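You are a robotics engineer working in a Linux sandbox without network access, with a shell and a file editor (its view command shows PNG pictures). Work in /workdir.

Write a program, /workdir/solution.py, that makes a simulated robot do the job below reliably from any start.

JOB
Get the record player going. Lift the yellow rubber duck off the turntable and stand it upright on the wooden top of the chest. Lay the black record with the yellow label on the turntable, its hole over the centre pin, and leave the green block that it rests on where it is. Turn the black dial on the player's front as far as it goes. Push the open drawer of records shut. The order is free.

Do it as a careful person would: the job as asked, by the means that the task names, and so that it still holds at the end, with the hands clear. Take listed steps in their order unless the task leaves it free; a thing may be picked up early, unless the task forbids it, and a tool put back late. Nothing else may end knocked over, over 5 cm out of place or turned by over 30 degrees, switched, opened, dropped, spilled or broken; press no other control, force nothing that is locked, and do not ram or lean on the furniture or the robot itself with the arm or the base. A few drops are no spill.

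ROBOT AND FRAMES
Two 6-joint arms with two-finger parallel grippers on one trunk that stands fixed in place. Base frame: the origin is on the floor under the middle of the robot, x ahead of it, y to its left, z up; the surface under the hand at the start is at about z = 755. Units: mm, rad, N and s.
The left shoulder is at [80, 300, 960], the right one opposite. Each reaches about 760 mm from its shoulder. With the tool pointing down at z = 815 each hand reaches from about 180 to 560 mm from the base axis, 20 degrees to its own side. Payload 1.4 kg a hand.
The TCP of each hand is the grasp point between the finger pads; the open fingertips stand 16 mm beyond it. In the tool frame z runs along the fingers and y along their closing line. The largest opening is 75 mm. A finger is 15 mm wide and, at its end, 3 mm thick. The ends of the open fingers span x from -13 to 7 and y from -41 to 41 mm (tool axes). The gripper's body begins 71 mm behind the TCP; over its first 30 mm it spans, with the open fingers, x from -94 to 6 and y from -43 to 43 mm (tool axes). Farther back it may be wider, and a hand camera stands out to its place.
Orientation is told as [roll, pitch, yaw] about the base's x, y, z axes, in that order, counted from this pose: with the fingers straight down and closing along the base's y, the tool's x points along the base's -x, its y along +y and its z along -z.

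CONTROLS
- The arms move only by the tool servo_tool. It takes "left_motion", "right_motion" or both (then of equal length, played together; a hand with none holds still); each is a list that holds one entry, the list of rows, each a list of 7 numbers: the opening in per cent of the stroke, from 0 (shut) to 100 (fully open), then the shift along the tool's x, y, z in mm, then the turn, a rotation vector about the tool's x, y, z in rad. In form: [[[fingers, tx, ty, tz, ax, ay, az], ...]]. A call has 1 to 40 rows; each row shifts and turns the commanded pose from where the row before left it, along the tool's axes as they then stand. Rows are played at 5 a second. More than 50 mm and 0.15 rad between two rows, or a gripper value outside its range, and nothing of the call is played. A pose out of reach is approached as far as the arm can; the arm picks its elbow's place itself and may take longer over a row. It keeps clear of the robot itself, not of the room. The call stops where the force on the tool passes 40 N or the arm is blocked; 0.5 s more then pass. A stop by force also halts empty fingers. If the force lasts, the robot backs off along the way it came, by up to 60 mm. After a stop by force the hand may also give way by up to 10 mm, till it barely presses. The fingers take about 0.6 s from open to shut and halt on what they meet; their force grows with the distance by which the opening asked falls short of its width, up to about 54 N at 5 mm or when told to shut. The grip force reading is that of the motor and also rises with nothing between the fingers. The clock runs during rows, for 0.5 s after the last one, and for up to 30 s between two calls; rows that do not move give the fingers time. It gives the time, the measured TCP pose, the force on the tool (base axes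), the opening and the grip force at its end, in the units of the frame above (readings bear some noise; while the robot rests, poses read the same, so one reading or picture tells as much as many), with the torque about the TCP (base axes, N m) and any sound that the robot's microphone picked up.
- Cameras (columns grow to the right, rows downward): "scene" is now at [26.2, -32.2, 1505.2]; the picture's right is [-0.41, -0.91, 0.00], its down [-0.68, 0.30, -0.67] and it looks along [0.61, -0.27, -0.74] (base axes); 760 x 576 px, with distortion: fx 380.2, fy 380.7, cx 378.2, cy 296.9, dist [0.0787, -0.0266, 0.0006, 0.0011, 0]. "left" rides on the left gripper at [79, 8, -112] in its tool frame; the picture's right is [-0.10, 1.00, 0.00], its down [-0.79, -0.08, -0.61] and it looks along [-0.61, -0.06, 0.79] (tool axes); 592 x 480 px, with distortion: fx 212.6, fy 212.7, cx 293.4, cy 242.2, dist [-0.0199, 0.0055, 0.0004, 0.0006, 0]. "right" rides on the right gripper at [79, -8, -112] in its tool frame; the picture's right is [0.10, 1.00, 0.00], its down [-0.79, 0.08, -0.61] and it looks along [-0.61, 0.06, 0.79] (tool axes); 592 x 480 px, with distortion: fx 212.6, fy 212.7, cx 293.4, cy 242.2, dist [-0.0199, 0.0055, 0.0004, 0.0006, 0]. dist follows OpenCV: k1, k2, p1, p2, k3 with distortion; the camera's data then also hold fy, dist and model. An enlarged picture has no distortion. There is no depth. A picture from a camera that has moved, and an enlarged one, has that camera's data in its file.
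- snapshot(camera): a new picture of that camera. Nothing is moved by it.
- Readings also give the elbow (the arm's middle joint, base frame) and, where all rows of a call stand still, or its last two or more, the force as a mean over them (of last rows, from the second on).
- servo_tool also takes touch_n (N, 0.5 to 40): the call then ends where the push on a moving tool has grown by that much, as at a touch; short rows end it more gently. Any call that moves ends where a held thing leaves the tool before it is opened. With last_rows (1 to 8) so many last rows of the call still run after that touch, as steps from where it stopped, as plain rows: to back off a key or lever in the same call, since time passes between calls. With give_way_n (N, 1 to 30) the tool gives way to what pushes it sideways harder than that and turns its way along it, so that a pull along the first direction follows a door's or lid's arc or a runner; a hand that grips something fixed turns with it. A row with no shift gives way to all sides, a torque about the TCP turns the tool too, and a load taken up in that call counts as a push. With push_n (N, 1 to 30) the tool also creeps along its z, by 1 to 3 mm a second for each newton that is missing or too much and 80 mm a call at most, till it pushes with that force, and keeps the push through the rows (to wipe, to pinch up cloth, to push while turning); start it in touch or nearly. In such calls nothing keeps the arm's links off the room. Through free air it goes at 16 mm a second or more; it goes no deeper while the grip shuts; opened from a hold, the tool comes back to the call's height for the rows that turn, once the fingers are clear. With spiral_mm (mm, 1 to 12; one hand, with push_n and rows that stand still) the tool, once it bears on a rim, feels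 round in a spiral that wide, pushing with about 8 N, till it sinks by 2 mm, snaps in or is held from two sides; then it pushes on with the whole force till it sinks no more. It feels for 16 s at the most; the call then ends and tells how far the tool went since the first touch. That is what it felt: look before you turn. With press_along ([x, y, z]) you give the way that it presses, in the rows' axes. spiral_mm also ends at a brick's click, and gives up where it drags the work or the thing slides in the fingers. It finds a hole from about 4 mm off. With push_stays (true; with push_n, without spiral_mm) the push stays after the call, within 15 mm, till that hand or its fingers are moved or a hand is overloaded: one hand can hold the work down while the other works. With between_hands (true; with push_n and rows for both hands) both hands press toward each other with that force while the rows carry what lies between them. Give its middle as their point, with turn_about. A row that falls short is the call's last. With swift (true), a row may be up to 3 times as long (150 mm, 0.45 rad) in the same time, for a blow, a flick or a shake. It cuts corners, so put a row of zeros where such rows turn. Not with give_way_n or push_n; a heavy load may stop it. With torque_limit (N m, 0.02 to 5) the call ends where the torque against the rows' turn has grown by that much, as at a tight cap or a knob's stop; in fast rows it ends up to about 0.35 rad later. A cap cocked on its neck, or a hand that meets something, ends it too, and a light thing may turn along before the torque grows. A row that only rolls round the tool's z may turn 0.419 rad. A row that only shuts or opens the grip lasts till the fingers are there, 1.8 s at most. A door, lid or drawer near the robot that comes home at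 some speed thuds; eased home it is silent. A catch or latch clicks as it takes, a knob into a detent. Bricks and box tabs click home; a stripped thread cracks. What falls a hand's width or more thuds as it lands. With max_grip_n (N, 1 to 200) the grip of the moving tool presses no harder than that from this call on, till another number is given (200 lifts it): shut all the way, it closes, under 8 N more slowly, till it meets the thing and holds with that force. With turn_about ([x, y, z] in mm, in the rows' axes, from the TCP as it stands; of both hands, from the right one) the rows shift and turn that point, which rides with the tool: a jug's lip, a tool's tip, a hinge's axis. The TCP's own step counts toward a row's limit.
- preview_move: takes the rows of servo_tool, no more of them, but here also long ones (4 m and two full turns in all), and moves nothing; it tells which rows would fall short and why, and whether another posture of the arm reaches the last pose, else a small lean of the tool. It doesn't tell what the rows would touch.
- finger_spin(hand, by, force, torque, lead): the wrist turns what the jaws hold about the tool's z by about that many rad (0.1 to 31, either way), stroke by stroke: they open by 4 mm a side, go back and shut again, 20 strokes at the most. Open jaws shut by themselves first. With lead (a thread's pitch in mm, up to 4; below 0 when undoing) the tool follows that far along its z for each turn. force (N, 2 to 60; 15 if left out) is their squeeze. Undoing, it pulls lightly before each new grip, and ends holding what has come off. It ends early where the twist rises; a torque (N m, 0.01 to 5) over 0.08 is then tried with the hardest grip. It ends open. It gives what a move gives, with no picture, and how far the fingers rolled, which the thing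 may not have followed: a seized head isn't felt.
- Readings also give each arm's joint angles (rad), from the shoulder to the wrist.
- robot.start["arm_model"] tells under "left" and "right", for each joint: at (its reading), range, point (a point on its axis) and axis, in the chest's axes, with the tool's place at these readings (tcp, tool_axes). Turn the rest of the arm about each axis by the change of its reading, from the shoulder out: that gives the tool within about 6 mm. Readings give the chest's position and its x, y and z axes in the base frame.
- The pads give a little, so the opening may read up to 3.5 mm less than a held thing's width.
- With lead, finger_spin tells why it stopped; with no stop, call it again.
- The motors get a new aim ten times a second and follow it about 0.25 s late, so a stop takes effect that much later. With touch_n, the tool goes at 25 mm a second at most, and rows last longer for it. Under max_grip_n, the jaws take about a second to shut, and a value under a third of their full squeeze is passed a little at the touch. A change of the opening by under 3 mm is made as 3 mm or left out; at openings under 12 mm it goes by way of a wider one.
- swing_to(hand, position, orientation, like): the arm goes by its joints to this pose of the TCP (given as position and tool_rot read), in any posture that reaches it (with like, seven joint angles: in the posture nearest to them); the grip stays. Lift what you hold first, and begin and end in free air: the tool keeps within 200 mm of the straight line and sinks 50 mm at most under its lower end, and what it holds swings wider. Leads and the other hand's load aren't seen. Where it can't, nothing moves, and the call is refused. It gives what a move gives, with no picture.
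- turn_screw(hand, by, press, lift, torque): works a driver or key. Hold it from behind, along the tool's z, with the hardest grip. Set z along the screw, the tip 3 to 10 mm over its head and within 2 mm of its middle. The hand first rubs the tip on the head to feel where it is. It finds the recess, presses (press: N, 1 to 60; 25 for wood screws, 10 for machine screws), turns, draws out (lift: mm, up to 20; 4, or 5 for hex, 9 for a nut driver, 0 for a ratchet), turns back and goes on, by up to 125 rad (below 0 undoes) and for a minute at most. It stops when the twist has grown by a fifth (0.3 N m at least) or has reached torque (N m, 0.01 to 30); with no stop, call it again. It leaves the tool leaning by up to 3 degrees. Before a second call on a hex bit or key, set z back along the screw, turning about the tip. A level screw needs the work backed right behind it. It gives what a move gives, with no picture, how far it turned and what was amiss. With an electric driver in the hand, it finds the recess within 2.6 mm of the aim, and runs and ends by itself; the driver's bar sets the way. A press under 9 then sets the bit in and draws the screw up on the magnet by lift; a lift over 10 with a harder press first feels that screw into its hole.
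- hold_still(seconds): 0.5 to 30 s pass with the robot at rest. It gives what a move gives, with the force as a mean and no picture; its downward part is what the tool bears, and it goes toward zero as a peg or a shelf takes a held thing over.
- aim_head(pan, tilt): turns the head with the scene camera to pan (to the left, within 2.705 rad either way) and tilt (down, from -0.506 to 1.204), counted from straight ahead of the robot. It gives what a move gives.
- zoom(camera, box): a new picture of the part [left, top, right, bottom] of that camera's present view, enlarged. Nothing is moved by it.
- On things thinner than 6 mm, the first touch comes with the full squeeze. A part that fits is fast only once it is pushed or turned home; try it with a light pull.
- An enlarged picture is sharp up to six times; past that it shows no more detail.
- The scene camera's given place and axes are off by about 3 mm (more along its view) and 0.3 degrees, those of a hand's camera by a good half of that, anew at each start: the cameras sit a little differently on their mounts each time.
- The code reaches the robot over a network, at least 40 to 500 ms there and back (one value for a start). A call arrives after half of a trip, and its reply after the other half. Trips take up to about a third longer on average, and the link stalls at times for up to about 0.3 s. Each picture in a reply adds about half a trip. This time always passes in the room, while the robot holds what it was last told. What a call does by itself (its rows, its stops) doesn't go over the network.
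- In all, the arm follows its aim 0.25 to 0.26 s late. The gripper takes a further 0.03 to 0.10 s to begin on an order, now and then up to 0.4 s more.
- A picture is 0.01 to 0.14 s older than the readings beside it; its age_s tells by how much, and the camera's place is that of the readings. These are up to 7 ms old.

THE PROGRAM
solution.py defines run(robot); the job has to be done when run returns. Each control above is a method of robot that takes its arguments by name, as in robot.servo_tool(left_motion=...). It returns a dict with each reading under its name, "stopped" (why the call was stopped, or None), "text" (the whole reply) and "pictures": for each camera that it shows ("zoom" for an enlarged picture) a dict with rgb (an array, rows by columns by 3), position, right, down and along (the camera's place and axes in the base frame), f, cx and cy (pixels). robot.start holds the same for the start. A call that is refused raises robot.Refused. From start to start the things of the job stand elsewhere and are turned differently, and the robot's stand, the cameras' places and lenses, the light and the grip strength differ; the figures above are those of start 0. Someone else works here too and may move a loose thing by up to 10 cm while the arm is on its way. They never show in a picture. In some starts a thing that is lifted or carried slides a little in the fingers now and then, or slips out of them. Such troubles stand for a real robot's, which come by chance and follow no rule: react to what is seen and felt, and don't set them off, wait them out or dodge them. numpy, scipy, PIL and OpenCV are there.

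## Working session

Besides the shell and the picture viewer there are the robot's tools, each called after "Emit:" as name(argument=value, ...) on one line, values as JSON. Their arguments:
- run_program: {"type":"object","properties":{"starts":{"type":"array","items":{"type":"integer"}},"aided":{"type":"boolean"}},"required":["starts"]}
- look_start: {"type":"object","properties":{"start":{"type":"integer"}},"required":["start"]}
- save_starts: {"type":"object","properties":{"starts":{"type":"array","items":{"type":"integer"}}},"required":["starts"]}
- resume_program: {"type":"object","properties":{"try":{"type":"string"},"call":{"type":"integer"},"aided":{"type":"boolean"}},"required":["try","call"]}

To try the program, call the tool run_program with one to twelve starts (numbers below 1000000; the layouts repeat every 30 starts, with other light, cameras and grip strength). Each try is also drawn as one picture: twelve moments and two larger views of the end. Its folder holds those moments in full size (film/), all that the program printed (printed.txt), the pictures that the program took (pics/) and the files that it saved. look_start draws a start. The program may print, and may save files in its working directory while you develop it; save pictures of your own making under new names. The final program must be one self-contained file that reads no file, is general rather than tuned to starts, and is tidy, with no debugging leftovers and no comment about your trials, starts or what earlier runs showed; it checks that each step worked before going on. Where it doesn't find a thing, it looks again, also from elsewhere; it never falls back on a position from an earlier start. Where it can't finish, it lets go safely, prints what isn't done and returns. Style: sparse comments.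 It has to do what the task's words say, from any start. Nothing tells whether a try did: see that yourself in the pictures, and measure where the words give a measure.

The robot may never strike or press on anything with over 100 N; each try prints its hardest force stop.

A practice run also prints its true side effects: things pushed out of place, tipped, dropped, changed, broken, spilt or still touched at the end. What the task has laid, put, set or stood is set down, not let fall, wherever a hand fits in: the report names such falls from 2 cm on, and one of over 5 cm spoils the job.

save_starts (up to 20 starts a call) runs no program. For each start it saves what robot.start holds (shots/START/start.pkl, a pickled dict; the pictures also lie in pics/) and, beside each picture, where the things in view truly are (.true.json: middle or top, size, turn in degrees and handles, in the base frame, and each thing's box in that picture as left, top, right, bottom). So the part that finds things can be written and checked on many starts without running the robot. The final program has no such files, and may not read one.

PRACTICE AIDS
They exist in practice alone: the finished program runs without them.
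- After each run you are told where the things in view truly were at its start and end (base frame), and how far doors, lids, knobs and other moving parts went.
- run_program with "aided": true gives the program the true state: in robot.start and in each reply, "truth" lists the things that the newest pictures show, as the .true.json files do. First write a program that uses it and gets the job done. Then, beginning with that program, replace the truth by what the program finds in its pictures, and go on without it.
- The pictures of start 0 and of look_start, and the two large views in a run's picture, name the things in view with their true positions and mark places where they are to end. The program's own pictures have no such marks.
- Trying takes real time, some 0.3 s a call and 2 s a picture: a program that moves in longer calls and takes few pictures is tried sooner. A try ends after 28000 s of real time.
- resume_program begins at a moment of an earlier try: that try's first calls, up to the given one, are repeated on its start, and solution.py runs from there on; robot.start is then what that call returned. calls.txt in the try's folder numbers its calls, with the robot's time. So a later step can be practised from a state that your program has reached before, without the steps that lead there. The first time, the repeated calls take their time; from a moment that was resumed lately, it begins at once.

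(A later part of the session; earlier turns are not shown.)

Emit:
run_program(starts=[30,31,32,33,34,35,40,41,45,48], aided=true)

```text
start 30: the program ran to its end; ended at 273 s after 159 calls; force stops 0; side effects: none; picture: runs/012_start30/film.png
truly, at the start (base frame, mm): rubber duck middle [789.0, -113.0, 876.0], turned 90.0 degrees; music chest top top [692.0, -283.0, 755.0], turned -129.0 degrees; valse record middle [531.0, -294.0, 816.0], turned -39.0 degrees; turntable top [794.0, -69.0, 839.0], turned -129.0 degrees; record player dial middle [589.0, -88.0, 795.0], turned to 0.0 degrees (shut 0.0, open 60.0); records drawer middle [739.0, -42.0, 626.0], slid to 70.0 (shut 0.0, open 299.0); block of soap middle [531.0, -294.0, 785.0], turned -39.0 degrees; cards drawer middle [519.0, -420.0, 626.0], slid to 0.0 (shut 0.0, open 299.0); tone arm middle [719.0, -208.0, 869.0], turned to -13.6 degrees (shut -14.0, open 0.0); tone arm pivot middle [761.0, -243.0, 854.0], turned to 0.0 degrees (shut 0.0, open 36.0); record player middle [768.0, -100.0, 797.0], turned -129.0 degrees; tango record middle [641.0, -85.0, 590.0], turned -31.0 degrees; maps drawer middle [519.0, -420.0, 474.0], slid to 0.0 (shut 0.0, open 299.0)
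truly, at the end (base frame, mm): rubber duck middle [668.0, -420.0, 792.0], turned 18.0 degrees; music chest top top [692.0, -283.0, 755.0], turned -129.0 degrees; valse record middle [793.0, -69.0, 840.0], turned -81.0 degrees; turntable top [794.0, -69.0, 839.0], turned -177.0 degrees; record player dial middle [589.0, -89.0, 795.0], turned to 60.0 degrees (shut 0.0, open 60.0); records drawer middle [793.0, -87.0, 626.0], slid to -0.0 (shut 0.0, open 299.0); tone arm middle [719.0, -208.0, 869.0], turned to -13.7 degrees (shut -14.0, open 0.0)
truly, parts that move: record player dial turns from 0 (shut) to 60 (open) degrees: 0 at the start, 0 to 60 on the way, 60 at the end; records drawer slides from 0 (shut) to 299 (open) mm: 70 at the start, -0 to 70 on the way, -0 at the end; cards drawer slides from 0 (shut) to 299 (open) mm: 0 at the start, 0 to 0 on the way, 0 at the end; tone arm turns from -14 (shut) to 0 (open) degrees: -13.6 at the start, -13.8 to -13.6 on the way, -13.7 at the end; tone arm pivot turns from 0 (shut) to 36 (open) degrees: 0 at the start, 0 to 0 on the way, 0 at the end; maps drawer slides from 0 (shut) to 299 (open) mm: 0 at the start, 0 to 0 on the way, 0 at the end; turntable turns from 0 (shut) to 360 (open) degrees: 0 at the start, -1.1 to 2629.8 on the way, 2629.8 at the end; candles drawer slides from 0 (shut) to 299 (open) mm: 0 at the start, 0 to 0 on the way, 0 at the end
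Done.

start 31: the program ran to its end; ended at 304 s after 187 calls; force stops 0; side effects: player arm was changed; picture: runs/012_start31/film.png
truly, at the start (base frame, mm): rubber duck middle [726.0, -78.0, 874.0], turned -13.0 degrees; music chest top top [634.0, -245.0, 752.0], turned -134.0 degrees; valse record middle [473.0, -241.0, 813.0], turned -44.0 degrees; turntable top [754.0, -40.0, 836.0], turned -134.0 degrees; record player dial middle [548.0, -42.0, 792.0], turned to 0.0 degrees (shut 0.0, open 60.0); records drawer middle [702.0, -8.0, 624.0], slid to 70.0 (shut 0.0, open 299.0); block of soap middle [473.0, -241.0, 782.0], turned -44.0 degrees
truly, at the end (base frame, mm): rubber duck middle [607.0, -378.0, 790.0], turned -55.0 degrees; music chest top top [634.0, -245.0, 752.0], turned -134.0 degrees; valse record middle [754.0, -40.0, 837.0], turned 27.0 degrees; turntable top [754.0, -40.0, 836.0], turned -41.0 degrees; record player dial middle [548.0, -42.0, 792.0], turned to 60.0 degrees (shut 0.0, open 60.0); records drawer middle [752.0, -57.0, 624.0], slid to -0.0 (shut 0.0, open 299.0); tone arm pivot middle [706.0, -210.0, 851.0], turned to 0.0 degrees (shut 0.0, open 36.0); tone arm middle [666.0, -172.0, 853.0], turned to 0.0 degrees (shut -14.0, open 0.0); record player plug middle [789.0, -396.0, 852.0], turned -134.0 degrees; block of soap middle [473.0, -241.0, 782.0], turned -44.0 degrees; record player cord middle [776.0, -316.0, 769.0]; record player middle [726.0, -68.0, 794.0], turned -134.0 degrees; turntable middle [754.0, -40.0, 831.0], turned to 14667.0 degrees (shut 0.0, open 360.0)
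truly, parts that move: record player dial turns from 0 (shut) to 60 (open) degrees: 0 at the start, 0 to 60 on the way, 60 at the end; records drawer slides from 0 (shut) to 299 (open) mm: 70 at the start, -0 to 70 on the way, -0 at the end; tone arm turns from -14 (shut) to 0 (open) degrees: -13.6 at the start, -13.6 to 0 on the way, 0 at the end; cards drawer slides from 0 (shut) to 299 (open) mm: 0 at the start, 0 to 0 on the way, 0 at the end; tone arm pivot turns from 0 (shut) to 36 (open) degrees: 0 at the start, 0 to 0 on the way, 0 at the end; turntable turns from 0 (shut) to 360 (open) degrees: -0 at the start, -0 to 14667 on the way, 14667 at the end; candles drawer slides from 0 (shut) to 299 (open) mm: 0 at the start, 0 to 0 on the way, 0 at the end; batteries drawer slides from 0 (shut) to 299 (open) mm: 0 at the start, 0 to 0 on the way, 0 at the end
Done.

start 32: the program ran to its end; ended at 254 s after 133 calls; force stops 0; side effects: none; picture: runs/012_start32/film.png
truly, at the start (base frame, mm): rubber duck middle [534.0, -541.0, 882.0], turned -135.0 degrees; music chest top top [283.0, -642.0, 760.0], turned -175.0 degrees; valse record middle [162.0, -535.0, 820.0], turned -85.0 degrees; turntable top [506.0, -562.0, 843.0], turned -175.0 degrees; record player dial middle [348.0, -431.0, 799.0], turned to 0.0 degrees (shut 0.0, open 60.0); records drawer middle [487.0, -505.0, 631.0], slid to 70.0 (shut 0.0, open 299.0); block of soap middle [162.0, -535.0, 789.0], turned -85.0 degrees; tone arm middle [355.0, -607.0, 874.0], turned to -13.6 degrees (shut -14.0, open 0.0); tone arm pivot middle [360.0, -661.0, 858.0], turned to 0.0 degrees (shut 0.0, open 36.0); record player cord middle [345.0, -788.0, 776.0]; record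 player plug middle [303.0, -857.0, 859.0], turned -175.0 degrees; cards drawer middle [63.0, -615.0, 631.0], slid to 0.0 (shut 0.0, open 299.0); record player middle [466.0, -566.0, 802.0], turned -175.0 degrees; turntable middle [506.0, -562.0, 838.0], turned to -0.0 degrees (shut 0.0, open 360.0); tango record middle [387.0, -465.0, 595.0], turned -77.0 degrees; candle snuffer middle [440.0, 324.0, 477.0], turned 100.0 degrees
truly, at the end (base frame, mm): rubber duck middle [216.0, -732.0, 797.0], turned -158.0 degrees; music chest top top [283.0, -642.0, 760.0], turned -175.0 degrees; valse record middle [506.0, -563.0, 844.0], turned 8.0 degrees; turntable top [506.0, -562.0, 843.0], turned -13.0 degrees; record player dial middle [348.0, -431.0, 799.0], turned to 60.0 degrees (shut 0.0, open 60.0); records drawer middle [493.0, -574.0, 631.0], slid to -0.0 (shut 0.0, open 299.0)
truly, parts that move: record player dial turns from 0 (shut) to 60 (open) degrees: 0 at the start, 0 to 60 on the way, 60 at the end; records drawer slides from 0 (shut) to 299 (open) mm: 70 at the start, -0 to 70 on the way, -0 at the end; tone arm turns from -14 (shut) to 0 (open) degrees: -13.6 at the start, -13.7 to -13.6 on the way, -13.7 at the end; tone arm pivot turns from 0 (shut) to 36 (open) degrees: 0 at the start, 0 to 0 on the way, 0 at the end; cards drawer slides from 0 (shut) to 299 (open) mm: 0 at the start, 0 to 0 on the way, 0 at the end; turntable turns from 0 (shut) to 360 (open) degrees: -0 at the start, -0.1 to 3279.9 on the way, 3279.9 at the end; maps drawer slides from 0 (shut) to 299 (open) mm: 0 at the start, 0 to 0 on the way, 0 at the end; candles drawer slides from 0 (shut) to 299 (open) mm: 0 at the start, 0 to 0 on the way, 0 at the end
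Done.

start 33: the program ran to its end; ended at 280 s after 176 calls; force stops 0; side effects: none; picture: runs/012_start33/film.png
truly, at the start (base frame, mm): rubber duck middle [720.0, -21.0, 881.0], turned 114.0 degrees; music chest top top [649.0, -214.0, 759.0], turned -132.0 degrees; valse record middle [488.0, -216.0, 820.0], turned -42.0 degrees; turntable top [762.0, -5.0, 843.0], turned -132.0 degrees; record player dial middle [556.0, -14.0, 799.0], turned to 0.0 degrees (shut 0.0, open 60.0); records drawer middle [709.0, 24.0, 631.0], slid to 70.0 (shut 0.0, open 299.0); block of soap middle [488.0, -216.0, 789.0], turned -42.0 degrees; cards drawer middle [469.0, -342.0, 631.0], slid to 0.0 (shut 0.0, open 299.0); tone arm middle [680.0, -141.0, 874.0], turned to -13.6 degrees (shut -14.0, open 0.0); tone arm pivot middle [720.0, -177.0, 858.0], turned to 0.0 degrees (shut 0.0, open 36.0); record player cord middle [794.0, -280.0, 776.0]; record player plug middle [809.0, -360.0, 859.0], turned -132.0 degrees; maps drawer middle [469.0, -342.0, 479.0], slid to 0.0 (shut 0.0, open 299.0); record player middle [735.0, -35.0, 802.0], turned -132.0 degrees
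truly, at the end (base frame, mm): rubber duck middle [665.0, -358.0, 797.0], turned 134.0 degrees; music chest top top [649.0, -214.0, 759.0], turned -132.0 degrees; valse record middle [762.0, -5.0, 844.0], turned 110.0 degrees; turntable top [762.0, -5.0, 843.0], turned 111.0 degrees; record player dial middle [556.0, -14.0, 799.0], turned to 60.0 degrees (shut 0.0, open 60.0); records drawer middle [760.0, -23.0, 631.0], slid to -0.0 (shut 0.0, open 299.0); tone arm middle [680.0, -141.0, 874.0], turned to -13.7 degrees (shut -14.0, open 0.0); tone arm pivot middle [720.0, -177.0, 858.0], turned to 0.0 degrees (shut 0.0, open 36.0); block of soap middle [488.0, -216.0, 789.0], turned -42.0 degrees
truly, parts that move: record player dial turns from 0 (shut) to 60 (open) degrees: 0 at the start, 0 to 60 on the way, 60 at the end; records drawer slides from 0 (shut) to 299 (open) mm: 70 at the start, -0 to 70 on the way, -0 at the end; cards drawer slides from 0 (shut) to 299 (open) mm: 0 at the start, 0 to 0 on the way, 0 at the end; tone arm turns from -14 (shut) to 0 (open) degrees: -13.6 at the start, -13.7 to -13.6 on the way, -13.7 at the end; tone arm pivot turns from 0 (shut) to 36 (open) degrees: 0 at the start, 0 to 0 on the way, 0 at the end; maps drawer slides from 0 (shut) to 299 (open) mm: 0 at the start, 0 to 0 on the way, 0 at the end; turntable turns from 0 (shut) to 360 (open) degrees: 0 at the start, -20.5 to 7648.4 on the way, 7648.4 at the end; candles drawer slides from 0 (shut) to 299 (open) mm: 0 at the start, 0 to 0 on the way, 0 at the end
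Done.

start 34: the program ran to its end; ended at 192 s after 115 calls; force stops 0; side effects: none; picture: runs/012_start34/film.png
truly, at the start (base frame, mm): rubber duck middle [710.0, -20.0, 872.0], turned -133.0 degrees; valse record middle [485.0, -248.0, 811.0], turned -42.0 degrees; record player dial middle [552.0, -46.0, 790.0], turned to 0.0 degrees (shut 0.0, open 60.0); records drawer middle [704.0, -7.0, 622.0], slid to 70.0 (shut 0.0, open 299.0)
truly, at the end (base frame, mm): rubber duck middle [669.0, -363.0, 788.0], turned -135.0 degrees; music chest top top [646.0, -246.0, 750.0], turned -132.0 degrees; valse record middle [758.0, -36.0, 835.0], turned -134.0 degrees; turntable top [758.0, -36.0, 834.0], turned 114.0 degrees; record player dial middle [552.0, -46.0, 790.0], turned to 60.0 degrees (shut 0.0, open 60.0); records drawer middle [756.0, -54.0, 622.0], slid to 0.1 (shut 0.0, open 299.0); block of soap middle [485.0, -248.0, 780.0], turned -42.0 degrees; record player plug middle [806.0, -391.0, 850.0], turned -132.0 degrees; tone arm pivot middle [717.0, -208.0, 849.0], turned to 0.0 degrees (shut 0.0, open 36.0); tone arm middle [676.0, -172.0, 865.0], turned to -13.7 degrees (shut -14.0, open 0.0); record player cord middle [791.0, -312.0, 767.0]; cards drawer middle [466.0, -374.0, 622.0], slid to 0.0 (shut 0.0, open 299.0); record player middle [731.0, -66.0, 793.0], turned -132.0 degrees
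truly, parts that move: record player dial turns from 0 (shut) to 60 (open) degrees: 0 at the start, 0 to 60 on the way, 60 at the end; records drawer slides from 0 (shut) to 299 (open) mm: 70 at the start, 0.1 to 70 on the way, 0.1 at the end; tone arm turns from -14 (shut) to 0 (open) degrees: -13.6 at the start, -13.7 to -13.6 on the way, -13.7 at the end; cards drawer slides from 0 (shut) to 299 (open) mm: 0 at the start, 0 to 0 on the way, 0 at the end; tone arm pivot turns from 0 (shut) to 36 (open) degrees: 0 at the start, 0 to 0 on the way, 0 at the end; turntable turns from 0 (shut) to 360 (open) degrees: 0 at the start, 0 to 0.3 on the way, 0.3 at the end; turntable turns from 0 (shut) to 360 (open) degrees: 0 at the start, -1.1 to 2408.8 on the way, 2408.8 at the end; candles drawer slides from 0 (shut) to 299 (open) mm: 0 at the start, 0 to 0 on the way, 0 at the end
Done.

start 35: the program ran to its end; ended at 248 s after 123 calls; force stops 0; side effects: none; picture: runs/012_start35/film.png
truly, at the start (base frame, mm): rubber duck middle [612.0, -632.0, 873.0], turned -100.0 degrees; music chest top top [381.0, -651.0, 751.0], turned -176.0 degrees; valse record middle [262.0, -542.0, 812.0], turned -86.0 degrees; turntable top [606.0, -575.0, 835.0], turned -176.0 degrees; record player dial middle [450.0, -441.0, 791.0], turned to 0.0 degrees (shut 0.0, open 60.0); records drawer middle [587.0, -517.0, 623.0], slid to 70.0 (shut 0.0, open 299.0); block of soap middle [262.0, -542.0, 781.0], turned -86.0 degrees; tone arm middle [453.0, -618.0, 866.0], turned to -13.6 degrees (shut -14.0, open 0.0); tone arm pivot middle [458.0, -672.0, 850.0], turned to 0.0 degrees (shut 0.0, open 36.0); cards drawer middle [162.0, -620.0, 623.0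], slid to 0.0 (shut 0.0, open 299.0); record player plug middle [397.0, -866.0, 851.0], turned -176.0 degrees
truly, at the end (base frame, mm): rubber duck middle [304.0, -739.0, 789.0], turned -89.0 degrees; music chest top top [381.0, -651.0, 751.0], turned -176.0 degrees; valse record middle [606.0, -575.0, 836.0], turned -153.0 degrees; turntable top [606.0, -575.0, 835.0], turned 85.0 degrees; record player dial middle [450.0, -441.0, 791.0], turned to 60.0 degrees (shut 0.0, open 60.0); records drawer middle [593.0, -587.0, 623.0], slid to -0.0 (shut 0.0, open 299.0); cards drawer middle [162.0, -620.0, 623.0], slid to 0.0 (shut 0.0, open 299.0); block of soap middle [262.0, -542.0, 781.0], turned -86.0 degrees; maps drawer middle [162.0, -620.0, 471.0], slid to 0.0 (shut 0.0, open 299.0)
truly, parts that move: record player dial turns from 0 (shut) to 60 (open) degrees: 0 at the start, 0 to 60 on the way, 60 at the end; records drawer slides from 0 (shut) to 299 (open) mm: 70 at the start, -0 to 70 on the way, -0 at the end; tone arm turns from -14 (shut) to 0 (open) degrees: -13.6 at the start, -13.7 to -13.6 on the way, -13.7 at the end; tone arm pivot turns from 0 (shut) to 36 (open) degrees: 0 at the start, 0 to 0 on the way, 0 at the end; cards drawer slides from 0 (shut) to 299 (open) mm: 0 at the start, 0 to 0 on the way, 0 at the end; turntable turns from 0 (shut) to 360 (open) degrees: -0 at the start, -1.4 to 2804.3 on the way, 2804.3 at the end; candles drawer slides from 0 (shut) to 299 (open) mm: 0 at the start, 0 to 0 on the way, 0 at the end; maps drawer slides from 0 (shut) to 299 (open) mm: 0 at the start, 0 to 0 on the way, 0 at the end
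Done.

start 40: the program ran to its end; ended at 292 s after 155 calls; force stops 0; side effects: none; picture: runs/012_start40/film.png
truly, at the start (base frame, mm): rubber duck middle [567.0, 104.0, 885.0], turned 138.0 degrees; music chest top top [687.0, -111.0, 763.0], turned -84.0 degrees; valse record middle [581.0, -233.0, 824.0], turned 6.0 degrees; turntable top [604.0, 112.0, 847.0], turned -84.0 degrees; record player dial middle [475.0, -48.0, 803.0], turned to 0.0 degrees (shut 0.0, open 60.0); records drawer middle [547.0, 91.0, 635.0], slid to 70.0 (shut 0.0, open 299.0); block of soap middle [581.0, -233.0, 793.0], turned 6.0 degrees; turntable middle [604.0, 112.0, 842.0], turned to 0.0 degrees (shut 0.0, open 360.0); record player middle [608.0, 72.0, 806.0], turned -84.0 degrees; gavotte record middle [487.0, 180.0, 599.0], turned 108.0 degrees; tone arm middle [651.0, -39.0, 878.0], turned to -13.6 degrees (shut -14.0, open 0.0); cards drawer middle [663.0, -330.0, 635.0], slid to 0.0 (shut 0.0, open 299.0); tone arm pivot middle [705.0, -33.0, 862.0], turned to 0.0 degrees (shut 0.0, open 36.0); tango record middle [508.0, -9.0, 599.0], turned 14.0 degrees
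truly, at the end (base frame, mm): rubber duck middle [720.0, -377.0, 801.0], turned -154.0 degrees; music chest top top [687.0, -111.0, 763.0], turned -84.0 degrees; valse record middle [604.0, 112.0, 848.0], turned 149.0 degrees; turntable top [604.0, 112.0, 847.0], turned 103.0 degrees; record player dial middle [475.0, -48.0, 803.0], turned to 60.0 degrees (shut 0.0, open 60.0); records drawer middle [616.0, 99.0, 635.0], slid to -0.0 (shut 0.0, open 299.0); block of soap middle [581.0, -233.0, 793.0], turned 6.0 degrees; tone arm middle [651.0, -39.0, 878.0], turned to -13.7 degrees (shut -14.0, open 0.0); cards drawer middle [663.0, -330.0, 635.0], slid to 0.0 (shut 0.0, open 299.0); tone arm pivot middle [705.0, -33.0, 862.0], turned to 0.0 degrees (shut 0.0, open 36.0); record player middle [608.0, 72.0, 806.0], turned -84.0 degrees
truly, parts that move: record player dial turns from 0 (shut) to 60 (open) degrees: 0 at the start, 0 to 60 on the way, 60 at the end; records drawer slides from 0 (shut) to 299 (open) mm: 70 at the start, -0 to 70 on the way, -0 at the end; turntable turns from 0 (shut) to 360 (open) degrees: 0 at the start, 0 to 2598.8 on the way, 2598.8 at the end; tone arm turns from -14 (shut) to 0 (open) degrees: -13.6 at the start, -13.7 to -13.6 on the way, -13.7 at the end; cards drawer slides from 0 (shut) to 299 (open) mm: 0 at the start, 0 to 0 on the way, 0 at the end; tone arm pivot turns from 0 (shut) to 36 (open) degrees: 0 at the start, 0 to 0 on the way, 0 at the end; turntable turns from 0 (shut) to 360 (open) degrees: 0 at the start, 0 to 2.5 on the way, 2.2 at the end; candles drawer slides from 0 (shut) to 299 (open) mm: 0 at the start, 0 to 0 on the way, 0 at the end
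Hitch: the right arm was short of its pose.
Hitch: the record is not where it was.
Done.

start 41: the program ran to its end; ended at 391 s after 177 calls; force stops 0; side effects: none; picture: runs/012_start41/film.png
truly, at the start (base frame, mm): rubber duck middle [673.0, -74.0, 879.0], turned 22.0 degrees; music chest top top [555.0, -223.0, 758.0], turned -141.0 degrees; valse record middle [395.0, -199.0, 819.0], turned -51.0 degrees; turntable top [698.0, -34.0, 842.0], turned -141.0 degrees; record player dial middle [494.0, -11.0, 798.0], turned to 0.0 degrees (shut 0.0, open 60.0); records drawer middle [651.0, 4.0, 629.0], slid to 70.0 (shut 0.0, open 299.0); block of soap middle [395.0, -199.0, 788.0], turned -51.0 degrees; tone arm middle [596.0, -155.0, 872.0], turned to -13.6 degrees (shut -14.0, open 0.0); tone arm pivot middle [630.0, -197.0, 857.0], turned to 0.0 degrees (shut 0.0, open 36.0); cards drawer middle [357.0, -321.0, 629.0], slid to 0.0 (shut 0.0, open 299.0); record player plug middle [690.0, -391.0, 858.0], turned -141.0 degrees; record player cord middle [687.0, -311.0, 775.0]; record player middle [667.0, -59.0, 800.0], turned -141.0 degrees; turntable middle [698.0, -34.0, 836.0], turned to 0.0 degrees (shut 0.0, open 360.0); maps drawer middle [357.0, -321.0, 477.0], slid to 0.0 (shut 0.0, open 299.0); java record middle [664.0, -167.0, 593.0], turned 145.0 degrees
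truly, at the end (base frame, mm): rubber duck middle [528.0, -357.0, 795.0], turned 24.0 degrees; music chest top top [555.0, -223.0, 758.0], turned -141.0 degrees; valse record middle [698.0, -34.0, 843.0], turned -121.0 degrees; turntable top [698.0, -34.0, 842.0], turned 124.0 degrees; record player dial middle [494.0, -11.0, 798.0], turned to 60.0 degrees (shut 0.0, open 60.0); records drawer middle [694.0, -51.0, 629.0], slid to -0.0 (shut 0.0, open 299.0); tone arm middle [596.0, -155.0, 872.0], turned to -13.7 degrees (shut -14.0, open 0.0); tone arm pivot middle [631.0, -197.0, 857.0], turned to 0.0 degrees (shut 0.0, open 36.0); turntable middle [698.0, -34.0, 836.0], turned to 40055.1 degrees (shut 0.0, open 360.0); record player plug middle [690.0, -391.0, 858.0], turned -141.0 degrees
truly, parts that move: record player dial turns from 0 (shut) to 60 (open) degrees: 0 at the start, 0 to 60 on the way, 60 at the end; records drawer slides from 0 (shut) to 299 (open) mm: 70 at the start, -0 to 70 on the way, -0 at the end; tone arm turns from -14 (shut) to 0 (open) degrees: -13.6 at the start, -13.7 to -13.6 on the way, -13.7 at the end; tone arm pivot turns from 0 (shut) to 36 (open) degrees: 0 at the start, 0 to 0 on the way, 0 at the end; cards drawer slides from 0 (shut) to 299 (open) mm: 0 at the start, 0 to 0 on the way, 0 at the end; turntable turns from 0 (shut) to 360 (open) degrees: 0 at the start, -2.6 to 40055.1 on the way, 40055.1 at the end; maps drawer slides from 0 (shut) to 299 (open) mm: 0 at the start, 0 to 0 on the way, 0 at the end; candles drawer slides from 0 (shut) to 299 (open) mm: 0 at the start, 0 to 0 on the way, 0 at the end
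Not done: the dial is not at its stop.

start 45: the program ran to its end; ended at 239 s after 117 calls; force stops 0; side effects: none; picture: runs/012_start45/film.png
truly, at the start (base frame, mm): rubber duck middle [542.0, -570.0, 877.0], turned 65.0 degrees; music chest top top [282.0, -658.0, 755.0], turned -174.0 degrees; valse record middle [161.0, -551.0, 816.0], turned -84.0 degrees; turntable top [505.0, -577.0, 839.0], turned -174.0 degrees; record player dial middle [346.0, -446.0, 795.0], turned to 0.0 degrees (shut 0.0, open 60.0); records drawer middle [485.0, -520.0, 626.0], slid to 70.0 (shut 0.0, open 299.0); block of soap middle [161.0, -551.0, 785.0], turned -84.0 degrees; tone arm middle [353.0, -623.0, 869.0], turned to -13.6 degrees (shut -14.0, open 0.0); tone arm pivot middle [359.0, -677.0, 854.0], turned to 0.0 degrees (shut 0.0, open 36.0); record player cord middle [345.0, -803.0, 772.0]; record player plug middle [303.0, -873.0, 855.0], turned -174.0 degrees; cards drawer middle [62.0, -632.0, 626.0], slid to 0.0 (shut 0.0, open 299.0); record player middle [465.0, -581.0, 797.0], turned -174.0 degrees; turntable middle [505.0, -577.0, 833.0], turned to -0.0 degrees (shut 0.0, open 360.0); tango record middle [386.0, -480.0, 590.0], turned -76.0 degrees; candle snuffer middle [436.0, 309.0, 472.0], turned 101.0 degrees
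truly, at the end (base frame, mm): rubber duck middle [196.0, -772.0, 792.0], turned 46.0 degrees; music chest top top [282.0, -658.0, 755.0], turned -174.0 degrees; valse record middle [505.0, -577.0, 840.0], turned 163.0 degrees; turntable top [505.0, -577.0, 839.0], turned 126.0 degrees; record player dial middle [346.0, -446.0, 795.0], turned to 60.0 degrees (shut 0.0, open 60.0); records drawer middle [492.0, -590.0, 626.0], slid to -0.0 (shut 0.0, open 299.0)
truly, parts that move: record player dial turns from 0 (shut) to 60 (open) degrees: 0 at the start, 0 to 60 on the way, 60 at the end; records drawer slides from 0 (shut) to 299 (open) mm: 70 at the start, -0 to 70 on the way, -0 at the end; tone arm turns from -14 (shut) to 0 (open) degrees: -13.6 at the start, -13.7 to -13.6 on the way, -13.7 at the end; tone arm pivot turns from 0 (shut) to 36 (open) degrees: 0 at the start, 0 to 0 on the way, 0 at the end; cards drawer slides from 0 (shut) to 299 (open) mm: 0 at the start, 0 to 0 on the way, 0 at the end; turntable turns from 0 (shut) to 360 (open) degrees: -0 at the start, -1.5 to 3357.1 on the way, 3357.1 at the end; maps drawer slides from 0 (shut) to 299 (open) mm: 0 at the start, 0 to 0 on the way, 0 at the end; candles drawer slides from 0 (shut) to 299 (open) mm: 0 at the start, 0 to 0 on the way, 0 at the end
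Done.

start 48: the program ran to its end; ended at 250 s after 119 calls; force stops 0; side effects: none; picture: runs/012_start48/film.png
truly, at the start (base frame, mm): rubber duck middle [485.0, -597.0, 872.0], turned -129.0 degrees; music chest top top [251.0, -638.0, 750.0], turned -174.0 degrees; valse record middle [129.0, -533.0, 811.0], turned -84.0 degrees; turntable top [474.0, -556.0, 834.0], turned -174.0 degrees; record player dial middle [314.0, -426.0, 790.0], turned to 0.0 degrees (shut 0.0, open 60.0); records drawer middle [453.0, -498.0, 622.0], slid to 70.0 (shut 0.0, open 299.0); tone arm middle [322.0, -603.0, 865.0], turned to -13.6 degrees (shut -14.0, open 0.0); block of soap middle [129.0, -533.0, 780.0], turned -84.0 degrees; tone arm pivot middle [329.0, -657.0, 849.0], turned to 0.0 degrees (shut 0.0, open 36.0); record player middle [434.0, -560.0, 792.0], turned -174.0 degrees; turntable middle [474.0, -556.0, 829.0], turned to -0.0 degrees (shut 0.0, open 360.0); record player plug middle [274.0, -853.0, 850.0], turned -174.0 degrees; record player cord middle [315.0, -783.0, 767.0]; cards drawer middle [31.0, -615.0, 622.0], slid to 0.0 (shut 0.0, open 299.0)
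truly, at the end (base frame, mm): rubber duck middle [178.0, -728.0, 788.0], turned -96.0 degrees; music chest top top [251.0, -638.0, 750.0], turned -174.0 degrees; valse record middle [473.0, -555.0, 835.0], turned -137.0 degrees; turntable top [474.0, -556.0, 834.0], turned -169.0 degrees; record player dial middle [314.0, -426.0, 790.0], turned to 60.0 degrees (shut 0.0, open 60.0); records drawer middle [461.0, -568.0, 622.0], slid to -0.0 (shut 0.0, open 299.0)
truly, parts that move: record player dial turns from 0 (shut) to 60 (open) degrees: 0 at the start, 0 to 60 on the way, 60 at the end; records drawer slides from 0 (shut) to 299 (open) mm: 70 at the start, -0 to 70 on the way, -0 at the end; tone arm turns from -14 (shut) to 0 (open) degrees: -13.6 at the start, -13.7 to -13.6 on the way, -13.7 at the end; tone arm pivot turns from 0 (shut) to 36 (open) degrees: 0 at the start, 0 to 0 on the way, 0 at the end; turntable turns from 0 (shut) to 360 (open) degrees: -0 at the start, -3.3 to 3322.8 on the way, 3322.8 at the end; cards drawer slides from 0 (shut) to 299 (open) mm: 0 at the start, 0 to 0 on the way, 0 at the end; candles drawer slides from 0 (shut) to 299 (open) mm: 0 at the start, 0 to 0 on the way, 0 at the end; batteries drawer slides from 0 (shut) to 299 (open) mm: 0 at the start, 0 to 0 on the way, 0 at the end
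Done.
```

```bash
cd /workdir/dev; ls; wc -l src/*; cat src/a_arm.py
```

```text
ba.py
base.py
build.sh
c1.py
c2.py
d1.py
e1.pkl
e1.py
e2.py
e3.py
e4.py
e5.py
e6.py
exp1.py
exp2.py
f1.txt
f2.txt
fake.py
g1.py
g2.py
g3.py
g4.py
g5.py
g6.py
geo.py
hook.py
k1.pkl
k1.py
k2.py
k3.py
kin.py
lg.py
m0.jpg
m1.jpg
m2.jpg
m3.jpg
m4.jpg
main.py
mk.sh
mont.py
motion.py
p1.py
p2.py
q1.py
q2.py
q3.py
q4.py
q5.py
s1.py
s2.py
s3.py
sh.sh
src
src_v1
src_v2
sub.py
t.jpg
t1.py
t2.py
t3.py
t4.py
table.py
tile.py
truth.py
v1.py
views.pkl
vis.py
x1.py
  314 src/a_arm.py
  374 src/b_see.py
  677 src/c_job.py
 1365 total
"""Gets the record player going: duck off, record on, drawer shut, dial turned.

Work is planned in the player's frame: origin on the chest top under the centre
pin, x to the right seen from the front, y towards the wall, z up (mm).
"""
from collections import Counter
from contextlib import suppress

import cv2
import numpy as np
from scipy.ndimage import binary_closing, binary_fill_holes, gaussian_filter1d
from scipy.optimize import least_squares
from scipy.spatial.transform import Rotation as Rot

rad = np.radians
EYE = np.eye(3)
RIGHT, BACK, UP = EYE


class Hitch(Exception):
    """A step did not go as planned."""


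def unit(v):
    return v / np.linalg.norm(v, axis=-1, keepdims=True)


def turn(vector):
    return Rot.from_rotvec(vector).as_matrix()


def angle_between(a, b):
    return Rot.from_matrix(np.swapaxes(a, -1, -2) @ b).magnitude()


def variances(*sigmas):
    return np.diag(np.square(sigmas, dtype=float))


def combinations(*values):
    return [g.ravel() for g in np.meshgrid(*values, indexing='ij')]


def tool_axes(heading, pitch, roll):
    """Fingers along heading, pitched down; at roll 0 the camera hangs underneath."""
    heading, pitch, roll = np.broadcast_arrays(heading, pitch, roll)
    z = np.stack([np.cos(heading) * np.cos(pitch), np.sin(heading) * np.cos(pitch), -np.sin(pitch)], -1)
    level = np.stack([-np.sin(heading), np.cos(heading), 0 * heading], -1)
    x = np.cos(roll)[..., None] * np.cross(level, z) + np.sin(roll)[..., None] * level
    return np.stack([x, np.cross(z, x), z], -1)


# ---------------------------------------------------------------- arms

SIDE = {'left': 1., 'right': -1.}
LOW = np.array([-2.583, -1.536, 0.035, -1.536, 0.035, -2.059])
HIGH = np.array([3.019, 2.059, 3.054, 1.536, 3.107, 2.059])
FRICTION = np.array([0.005, 0.011, 0.008, 0.006, 0.008, 0.006])
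DOUBT = np.r_[.012, .012, .012, .07, .035, .07, np.repeat([.004, .006, .006], 3), 14, 14, 9, 2.5, 2.5, 2.5]
PASSING = np.repeat([0, 0, 1, 1, 0, 0, 1], 3)
UPPER, FORE, BEND = 264., np.hypot(245, 60), np.arctan2(60, 245)
WRIST, HAND, OFFSET, STROKE = 74., 166.3, 44., 75.
CAMERA = np.array([79., -8., -112.])


def forward(side, q):
    """TCP, tool axes and the points along the arm, in the base frame."""
    a = -side * q[..., 0]
    out = np.stack([np.cos(a), np.sin(a), 0 * a], -1)

    def dipped(t):
        return np.cos(t)[..., None] * out - np.sin(t)[..., None] * UP

    fore = q[..., 1] + q[..., 2] - np.pi / 2
    pitch = fore + q[..., 3]
    shoulder = np.array([60, 300 * side, 960]) + 20 * out
    elbow = shoulder + UPPER * dipped(q[..., 1] - np.pi / 2)
    hump = elbow + 60 * dipped(fore - np.pi / 2)
    knuckle = hump + 245 * dipped(fore)
    wrist = knuckle + WRIST * dipped(pitch)
    yaw, roll = side * (q[..., 4:5] - np.pi / 2), -side * q[..., 5:6]
    under = dipped(pitch + np.pi / 2)
    z = np.cos(yaw) * dipped(pitch) + np.sin(yaw) * np.cross(UP, out)
    x = np.cos(roll) * under + np.sin(roll) * np.cross(z, under)
    axes = np.stack([x, np.cross(z, x), z], -1)
    return wrist + HAND * z + OFFSET * x, axes, (shoulder, elbow, hump, knuckle, wrist, under)


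def inverse(side, p, axes):
    """Joint angles for a pose, and the reach that is left over."""
    x, z = axes[..., 0], axes[..., 2]
    wrist = p - HAND * z - OFFSET * x - [60, 300 * side, 960]
    a = np.arctan2(wrist[..., 1], wrist[..., 0])
    out = np.stack([np.cos(a), np.sin(a), 0 * a], -1)
    yaw = np.arcsin(np.clip((z * np.cross(UP, out)).sum(-1), -1, 1))
    pitch = np.arctan2(-z[..., 2], (z * out).sum(-1))
    ahead = (wrist * out).sum(-1) - 20 - WRIST * np.cos(pitch)
    above = wrist[..., 2] + WRIST * np.sin(pitch)
    span = np.hypot(ahead, above)
    bend = np.arccos(np.clip((span ** 2 - UPPER ** 2 - FORE ** 2) / (2 * UPPER * FORE), -1, 1))
    lean = np.arctan2(ahead, above) - np.arctan2(FORE * np.sin(bend), UPPER + FORE * np.cos(bend))
    under = -np.sin(pitch)[..., None] * out - np.cos(pitch)[..., None] * UP
    roll = np.arctan2((x * np.cross(z, under)).sum(-1), (x * under).sum(-1))
    q = [-side * a, lean, bend + BEND, pitch - lean - bend - BEND + np.pi / 2, np.pi / 2 + side * yaw, -side * roll]
    return np.stack(q, -1), UPPER + FORE - span


def joint_margin(q):
    return np.minimum(q - LOW, HIGH - q).min(-1)


def allowed(q):
    """Keeps the joints in range and the elbow on its side of full stretch."""
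    return np.clip(q, LOW + 0.004 + [0, 0, BEND, 0, 0, 0], HIGH - 0.004)


def gripper_balls(side, width):
    """Rows of x, y, z, radius in tool axes, and 1 for what is meant to touch things."""
    balls = [(-OFFSET, 0, z, 30, 0) for z in (-105, -125, -145, -166)]
    balls += [(-86, 0, -105, 14, 0), (79, 8 * side, -121, 17, 0)]
    balls += [(x, 8 * side, -131, 8, 0) for x in (5, 30, 55)]
    for s in (1, -1):
        for z, back, thick in ((12, -7, 3), (-8, -22, 5), (-28, -43, 9), (-45, -63, 17), (-62, -88, 25)):
            balls += [(x, s * (width + thick) / 2, z, thick / 2, z > -30) for x in np.linspace(back, 5, 2 - back // 30)]
        balls += [(x, s * 37, z, 6, 0) for x in (-89, -59, -29, 1) for z in (-76, -87)]
    return np.array(balls, float)


class Arm:
    """Takes and gives true poses in the player's frame.

    error is a Kalman estimate of what the readings miss: lasting joint offsets, passing ones
    that change with the posture, a lasting turn and shift of the whole arm, and a passing shift.
    """

    def __init__(self, robot, name):
        self.robot, self.name, self.side = robot, name, SIDE[name]
        self.reply = robot.start
        self.origin, self.frame = np.zeros(3), EYE
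        self.error, self.doubt = np.zeros(len(DOUBT)), np.diag(DOUBT ** 2)
        self.aim = self.q
        self.opening = STROKE
        self.load = None

    @property
    def q(self):
        return np.array(self.reply[self.name + '_joint angles'])[[0, 1, 3, 4, 5, 6]]

    @property
    def width(self):
        return self.reply[self.name + '_width']

    @property
    def force(self):
        return np.array(self.reply[self.name + '_contact_force']) @ self.frame

    @property
    def shoulder(self):
        return (np.array([60, 300 * self.side, 960]) - self.origin) @ self.frame

    def pose(self, q=None, error=None):
        e = self.error if error is None else error
        p, axes, _ = forward(self.side, (self.q if q is None else q) + e[:6] + e[6:12])
        frame = self.frame @ turn(e[12:15])
        return (p - self.origin) @ frame + e[15:18] + e[18:], frame.T @ axes

    def solve(self, p, axes):
        e = self.error
        frame = self.frame @ turn(e[12:15])
        q, slack = inverse(self.side, self.origin + (p - e[15:18] - e[18:]) @ frame.T, frame @ axes)
        return q - e[:6] - e[6:12], slack

    def sensitivity(self, q):
        """How each error turns and shifts the hand's camera."""
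        p, axes = self.pose(q)
        columns = []
        for step in 1e-4 * np.eye(len(DOUBT)):
            moved, turned = self.pose(q, self.error + step)
            swing = Rot.from_matrix(turned @ np.swapaxes(axes, -1, -2)).as_rotvec()
            columns.append(np.concatenate([swing, moved - p + (turned - axes) @ CAMERA], -1))
        return 1e4 * np.stack(columns, -1)

    def spread(self, q):
        effect = self.sensitivity(q)
        return effect @ self.doubt @ np.swapaxes(effect, -1, -2) + variances(.002, .002, .002, .7, .7, .7)

    def learn(self, correction, information):
        """Takes in a turn and shift of the hand's camera that was fitted with spread as its prior."""
        spread = self.spread(self.q)
        gain = self.doubt @ self.sensitivity(self.q).T @ np.linalg.inv(spread)
        self.error = self.error + gain @ correction
        self.doubt = self.doubt - gain @ (spread - np.linalg.inv(information + np.linalg.inv(spread))) @ gain.T

    def fade(self, travel):
        keep = np.exp(-travel * PASSING / 1.2)
        self.error = self.error * keep
        self.doubt = self.doubt * np.outer(keep, keep) + np.diag((1 - keep ** 2) * DOUBT ** 2)

    def balls(self, q, opening=None, load=None, whole=False):
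        """Centres, radii and touch flags of balls that cover the arm and its load."""
        p, axes = self.pose(q)
        shoulder, elbow, hump, knuckle, wrist, under = forward(self.side, q)[2]
        hand = gripper_balls(self.side, max(self.opening, self.width) if opening is None else opening)
        load = self.load if load is None else load
        if load is not None:
            hand = np.vstack([hand, np.c_[load, np.ones(len(load))]])
        links = [(wrist - 38 * under, 33), (wrist - 62 * under, 33), ((wrist + knuckle) / 2, 36)]
        links += [(knuckle + (hump - knuckle) * t, 40) for t in (0, .2, .4, .6)]
        if whole:
            links += [(elbow + (shoulder - elbow) * t, 55) for t in np.linspace(0, 1, 7)]
            links += [(hump, 58), (hump + (knuckle - hump) * .2, 52)]
        centres = p[..., None, :] + hand[:, :3] @ np.swapaxes(axes, -1, -2)
        joints = (np.stack([c for c, _ in links], -2) - self.origin) @ self.frame + self.error[15:18]
        return (np.concatenate([centres, joints], -2), np.r_[hand[:, 3], [r for _, r in links]],
                np.r_[hand[:, 4], np.zeros(len(links))] > 0)

    def send(self, aims, openings=None, **options):
        """Plays rows through the given joint aims; returns why they were stopped, if they were."""
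        p, axes, _ = forward(self.side, np.array([self.aim, *aims]))
        openings = [self.opening] * len(aims) if openings is None else openings
        rows = [np.r_[100 * w / STROKE, a.T @ d, Rot.from_matrix(a.T @ b).as_rotvec()].tolist()
                for w, d, a, b in zip(openings, np.diff(p, axis=0), axes, axes[1:])]
        before = self.q
        try:
            self.reply = self.robot.servo_tool(**{self.name + '_motion': [rows]}, **options)
        except self.robot.Refused as refusal:
            raise Hitch(f'a move was refused: {refusal}')
        self.fade(np.linalg.norm(self.q - before))
        stopped = self.reply['stopped']
        self.aim = self.q if stopped else aims[-1]
        if not stopped and 'out of reach' in self.reply['text']:
            stopped = 'short of its pose'
            self.anchor()
        return stopped

    def anchor(self):
        """Rows are relative, so a command that has gone astray is set to the pose that is read."""
        self.aim = self.q
        position, orientation, like = ([float(v) for v in self.reply[f'{self.name}_{key}']]
                                       for key in ('position', 'tool_rot', 'joint angles'))
        with suppress(self.robot.Refused):
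            self.reply = self.robot.swing_to(hand=self.name, position=position, orientation=orientation, like=like)

    def grip(self, opening, rows=1, **options):
        self.opening = opening
        for count in (rows, rows, 1):
            openings = np.linspace(np.clip(self.width, 0, STROKE), opening, count + 1)[1:]
            if not self.send([self.aim] * count, openings, **options):
                break

    def between(self, start, goal, step):
        p, axes, _ = forward(self.side, np.linspace(start, goal, 9))
        length = 8 * np.linalg.norm(np.diff(p, axis=0), axis=1).max()
        sweep = 8 * angle_between(axes[:-1], axes[1:]).max()
        count = int(max(length, 300 * sweep, 250 * np.abs(goal - start).max()) / step) + 1
        return list(np.linspace(start, goal, count + 1)[1:])

    def follow(self, path, step=30., may_stop=False, **options):
        """Goes through joint waypoints, leading each joint by its friction."""
        last, aims = self.q, [self.aim]
        lead = np.clip(self.aim - last, -FRICTION, FRICTION)
        for goal in path:
            for q in self.between(last, goal, step):
                lead = np.clip(lead + 2 * (q - last), -FRICTION, FRICTION)
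                aims += self.between(aims[-1], allowed(q + lead), 42)
                last = q
        for i in range(1, len(aims), 40):
            stopped = self.send(aims[i:i + 40], **options)
            if stopped and not may_stop:
                raise Hitch(f'the {self.name} arm was {stopped}')
            if stopped:
                return stopped

    def settle(self, p, axes, within):
        """Leads the joints that friction has left short, but never so far that the hand would press hard."""
        for _ in range(4):
            now, now_axes = self.pose()
            if np.linalg.norm(now - p) + 60 * angle_between(now_axes, axes) < within:
                break
            goal = allowed(self.solve(p, axes)[0])
            way, lead = np.sign(goal - self.q), self.aim - self.q
            needed = np.clip(way * lead, 0.6 * FRICTION, 2.5 * FRICTION)
            aim = np.where(np.abs(goal - self.q) > 0.0015, goal + way * needed, self.aim)
            stopped = self.send(self.between(self.aim, allowed(aim), 10))
            if stopped:
                raise Hitch(f'the {self.name} arm was {stopped}')
        if np.linalg.norm(self.pose()[0] - p) > within + 7:
            self.anchor()
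            raise Hitch(f'the {self.name} hand did not get to its place')

    def trace(self, p, axes, step, **options):
        path, slack = self.solve(p, axes)
        if slack[-1] < -15 or joint_margin(path[-1]) < -0.08:
            raise Hitch('a pose is out of reach')
        path = allowed(path)
        if np.abs(np.diff(np.vstack([self.q, path]), axis=0)).max() > 0.6:
            path = path[-1:]
        return self.follow(path, step * 1.2, **options)

    def line(self, goal, goal_axes=None, step=15., within=None, **options):
        p, axes = self.pose()
        goal_axes = axes if goal_axes is None else goal_axes
        swing = Rot.from_matrix(goal_axes @ axes.T).as_rotvec()
        count = int(max(np.linalg.norm(goal - p), 300 * np.linalg.norm(swing)) / step) + 1
        t = np.linspace(0, 1, count + 1)[1:, None]
        stopped = self.trace(p + t * (goal - p), turn(t * swing) @ axes, step, **options)
        if within and not stopped:
            self.settle(goal, goal_axes, within)
        return stopped

    def urge(self, shift, step=4.):
        """Shifts the command, not the hand: in touch, this presses harder."""
        p, axes = self.pose(self.aim)
        return self.send(self.between(self.aim, allowed(self.solve(p + shift, axes)[0]), step))
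```

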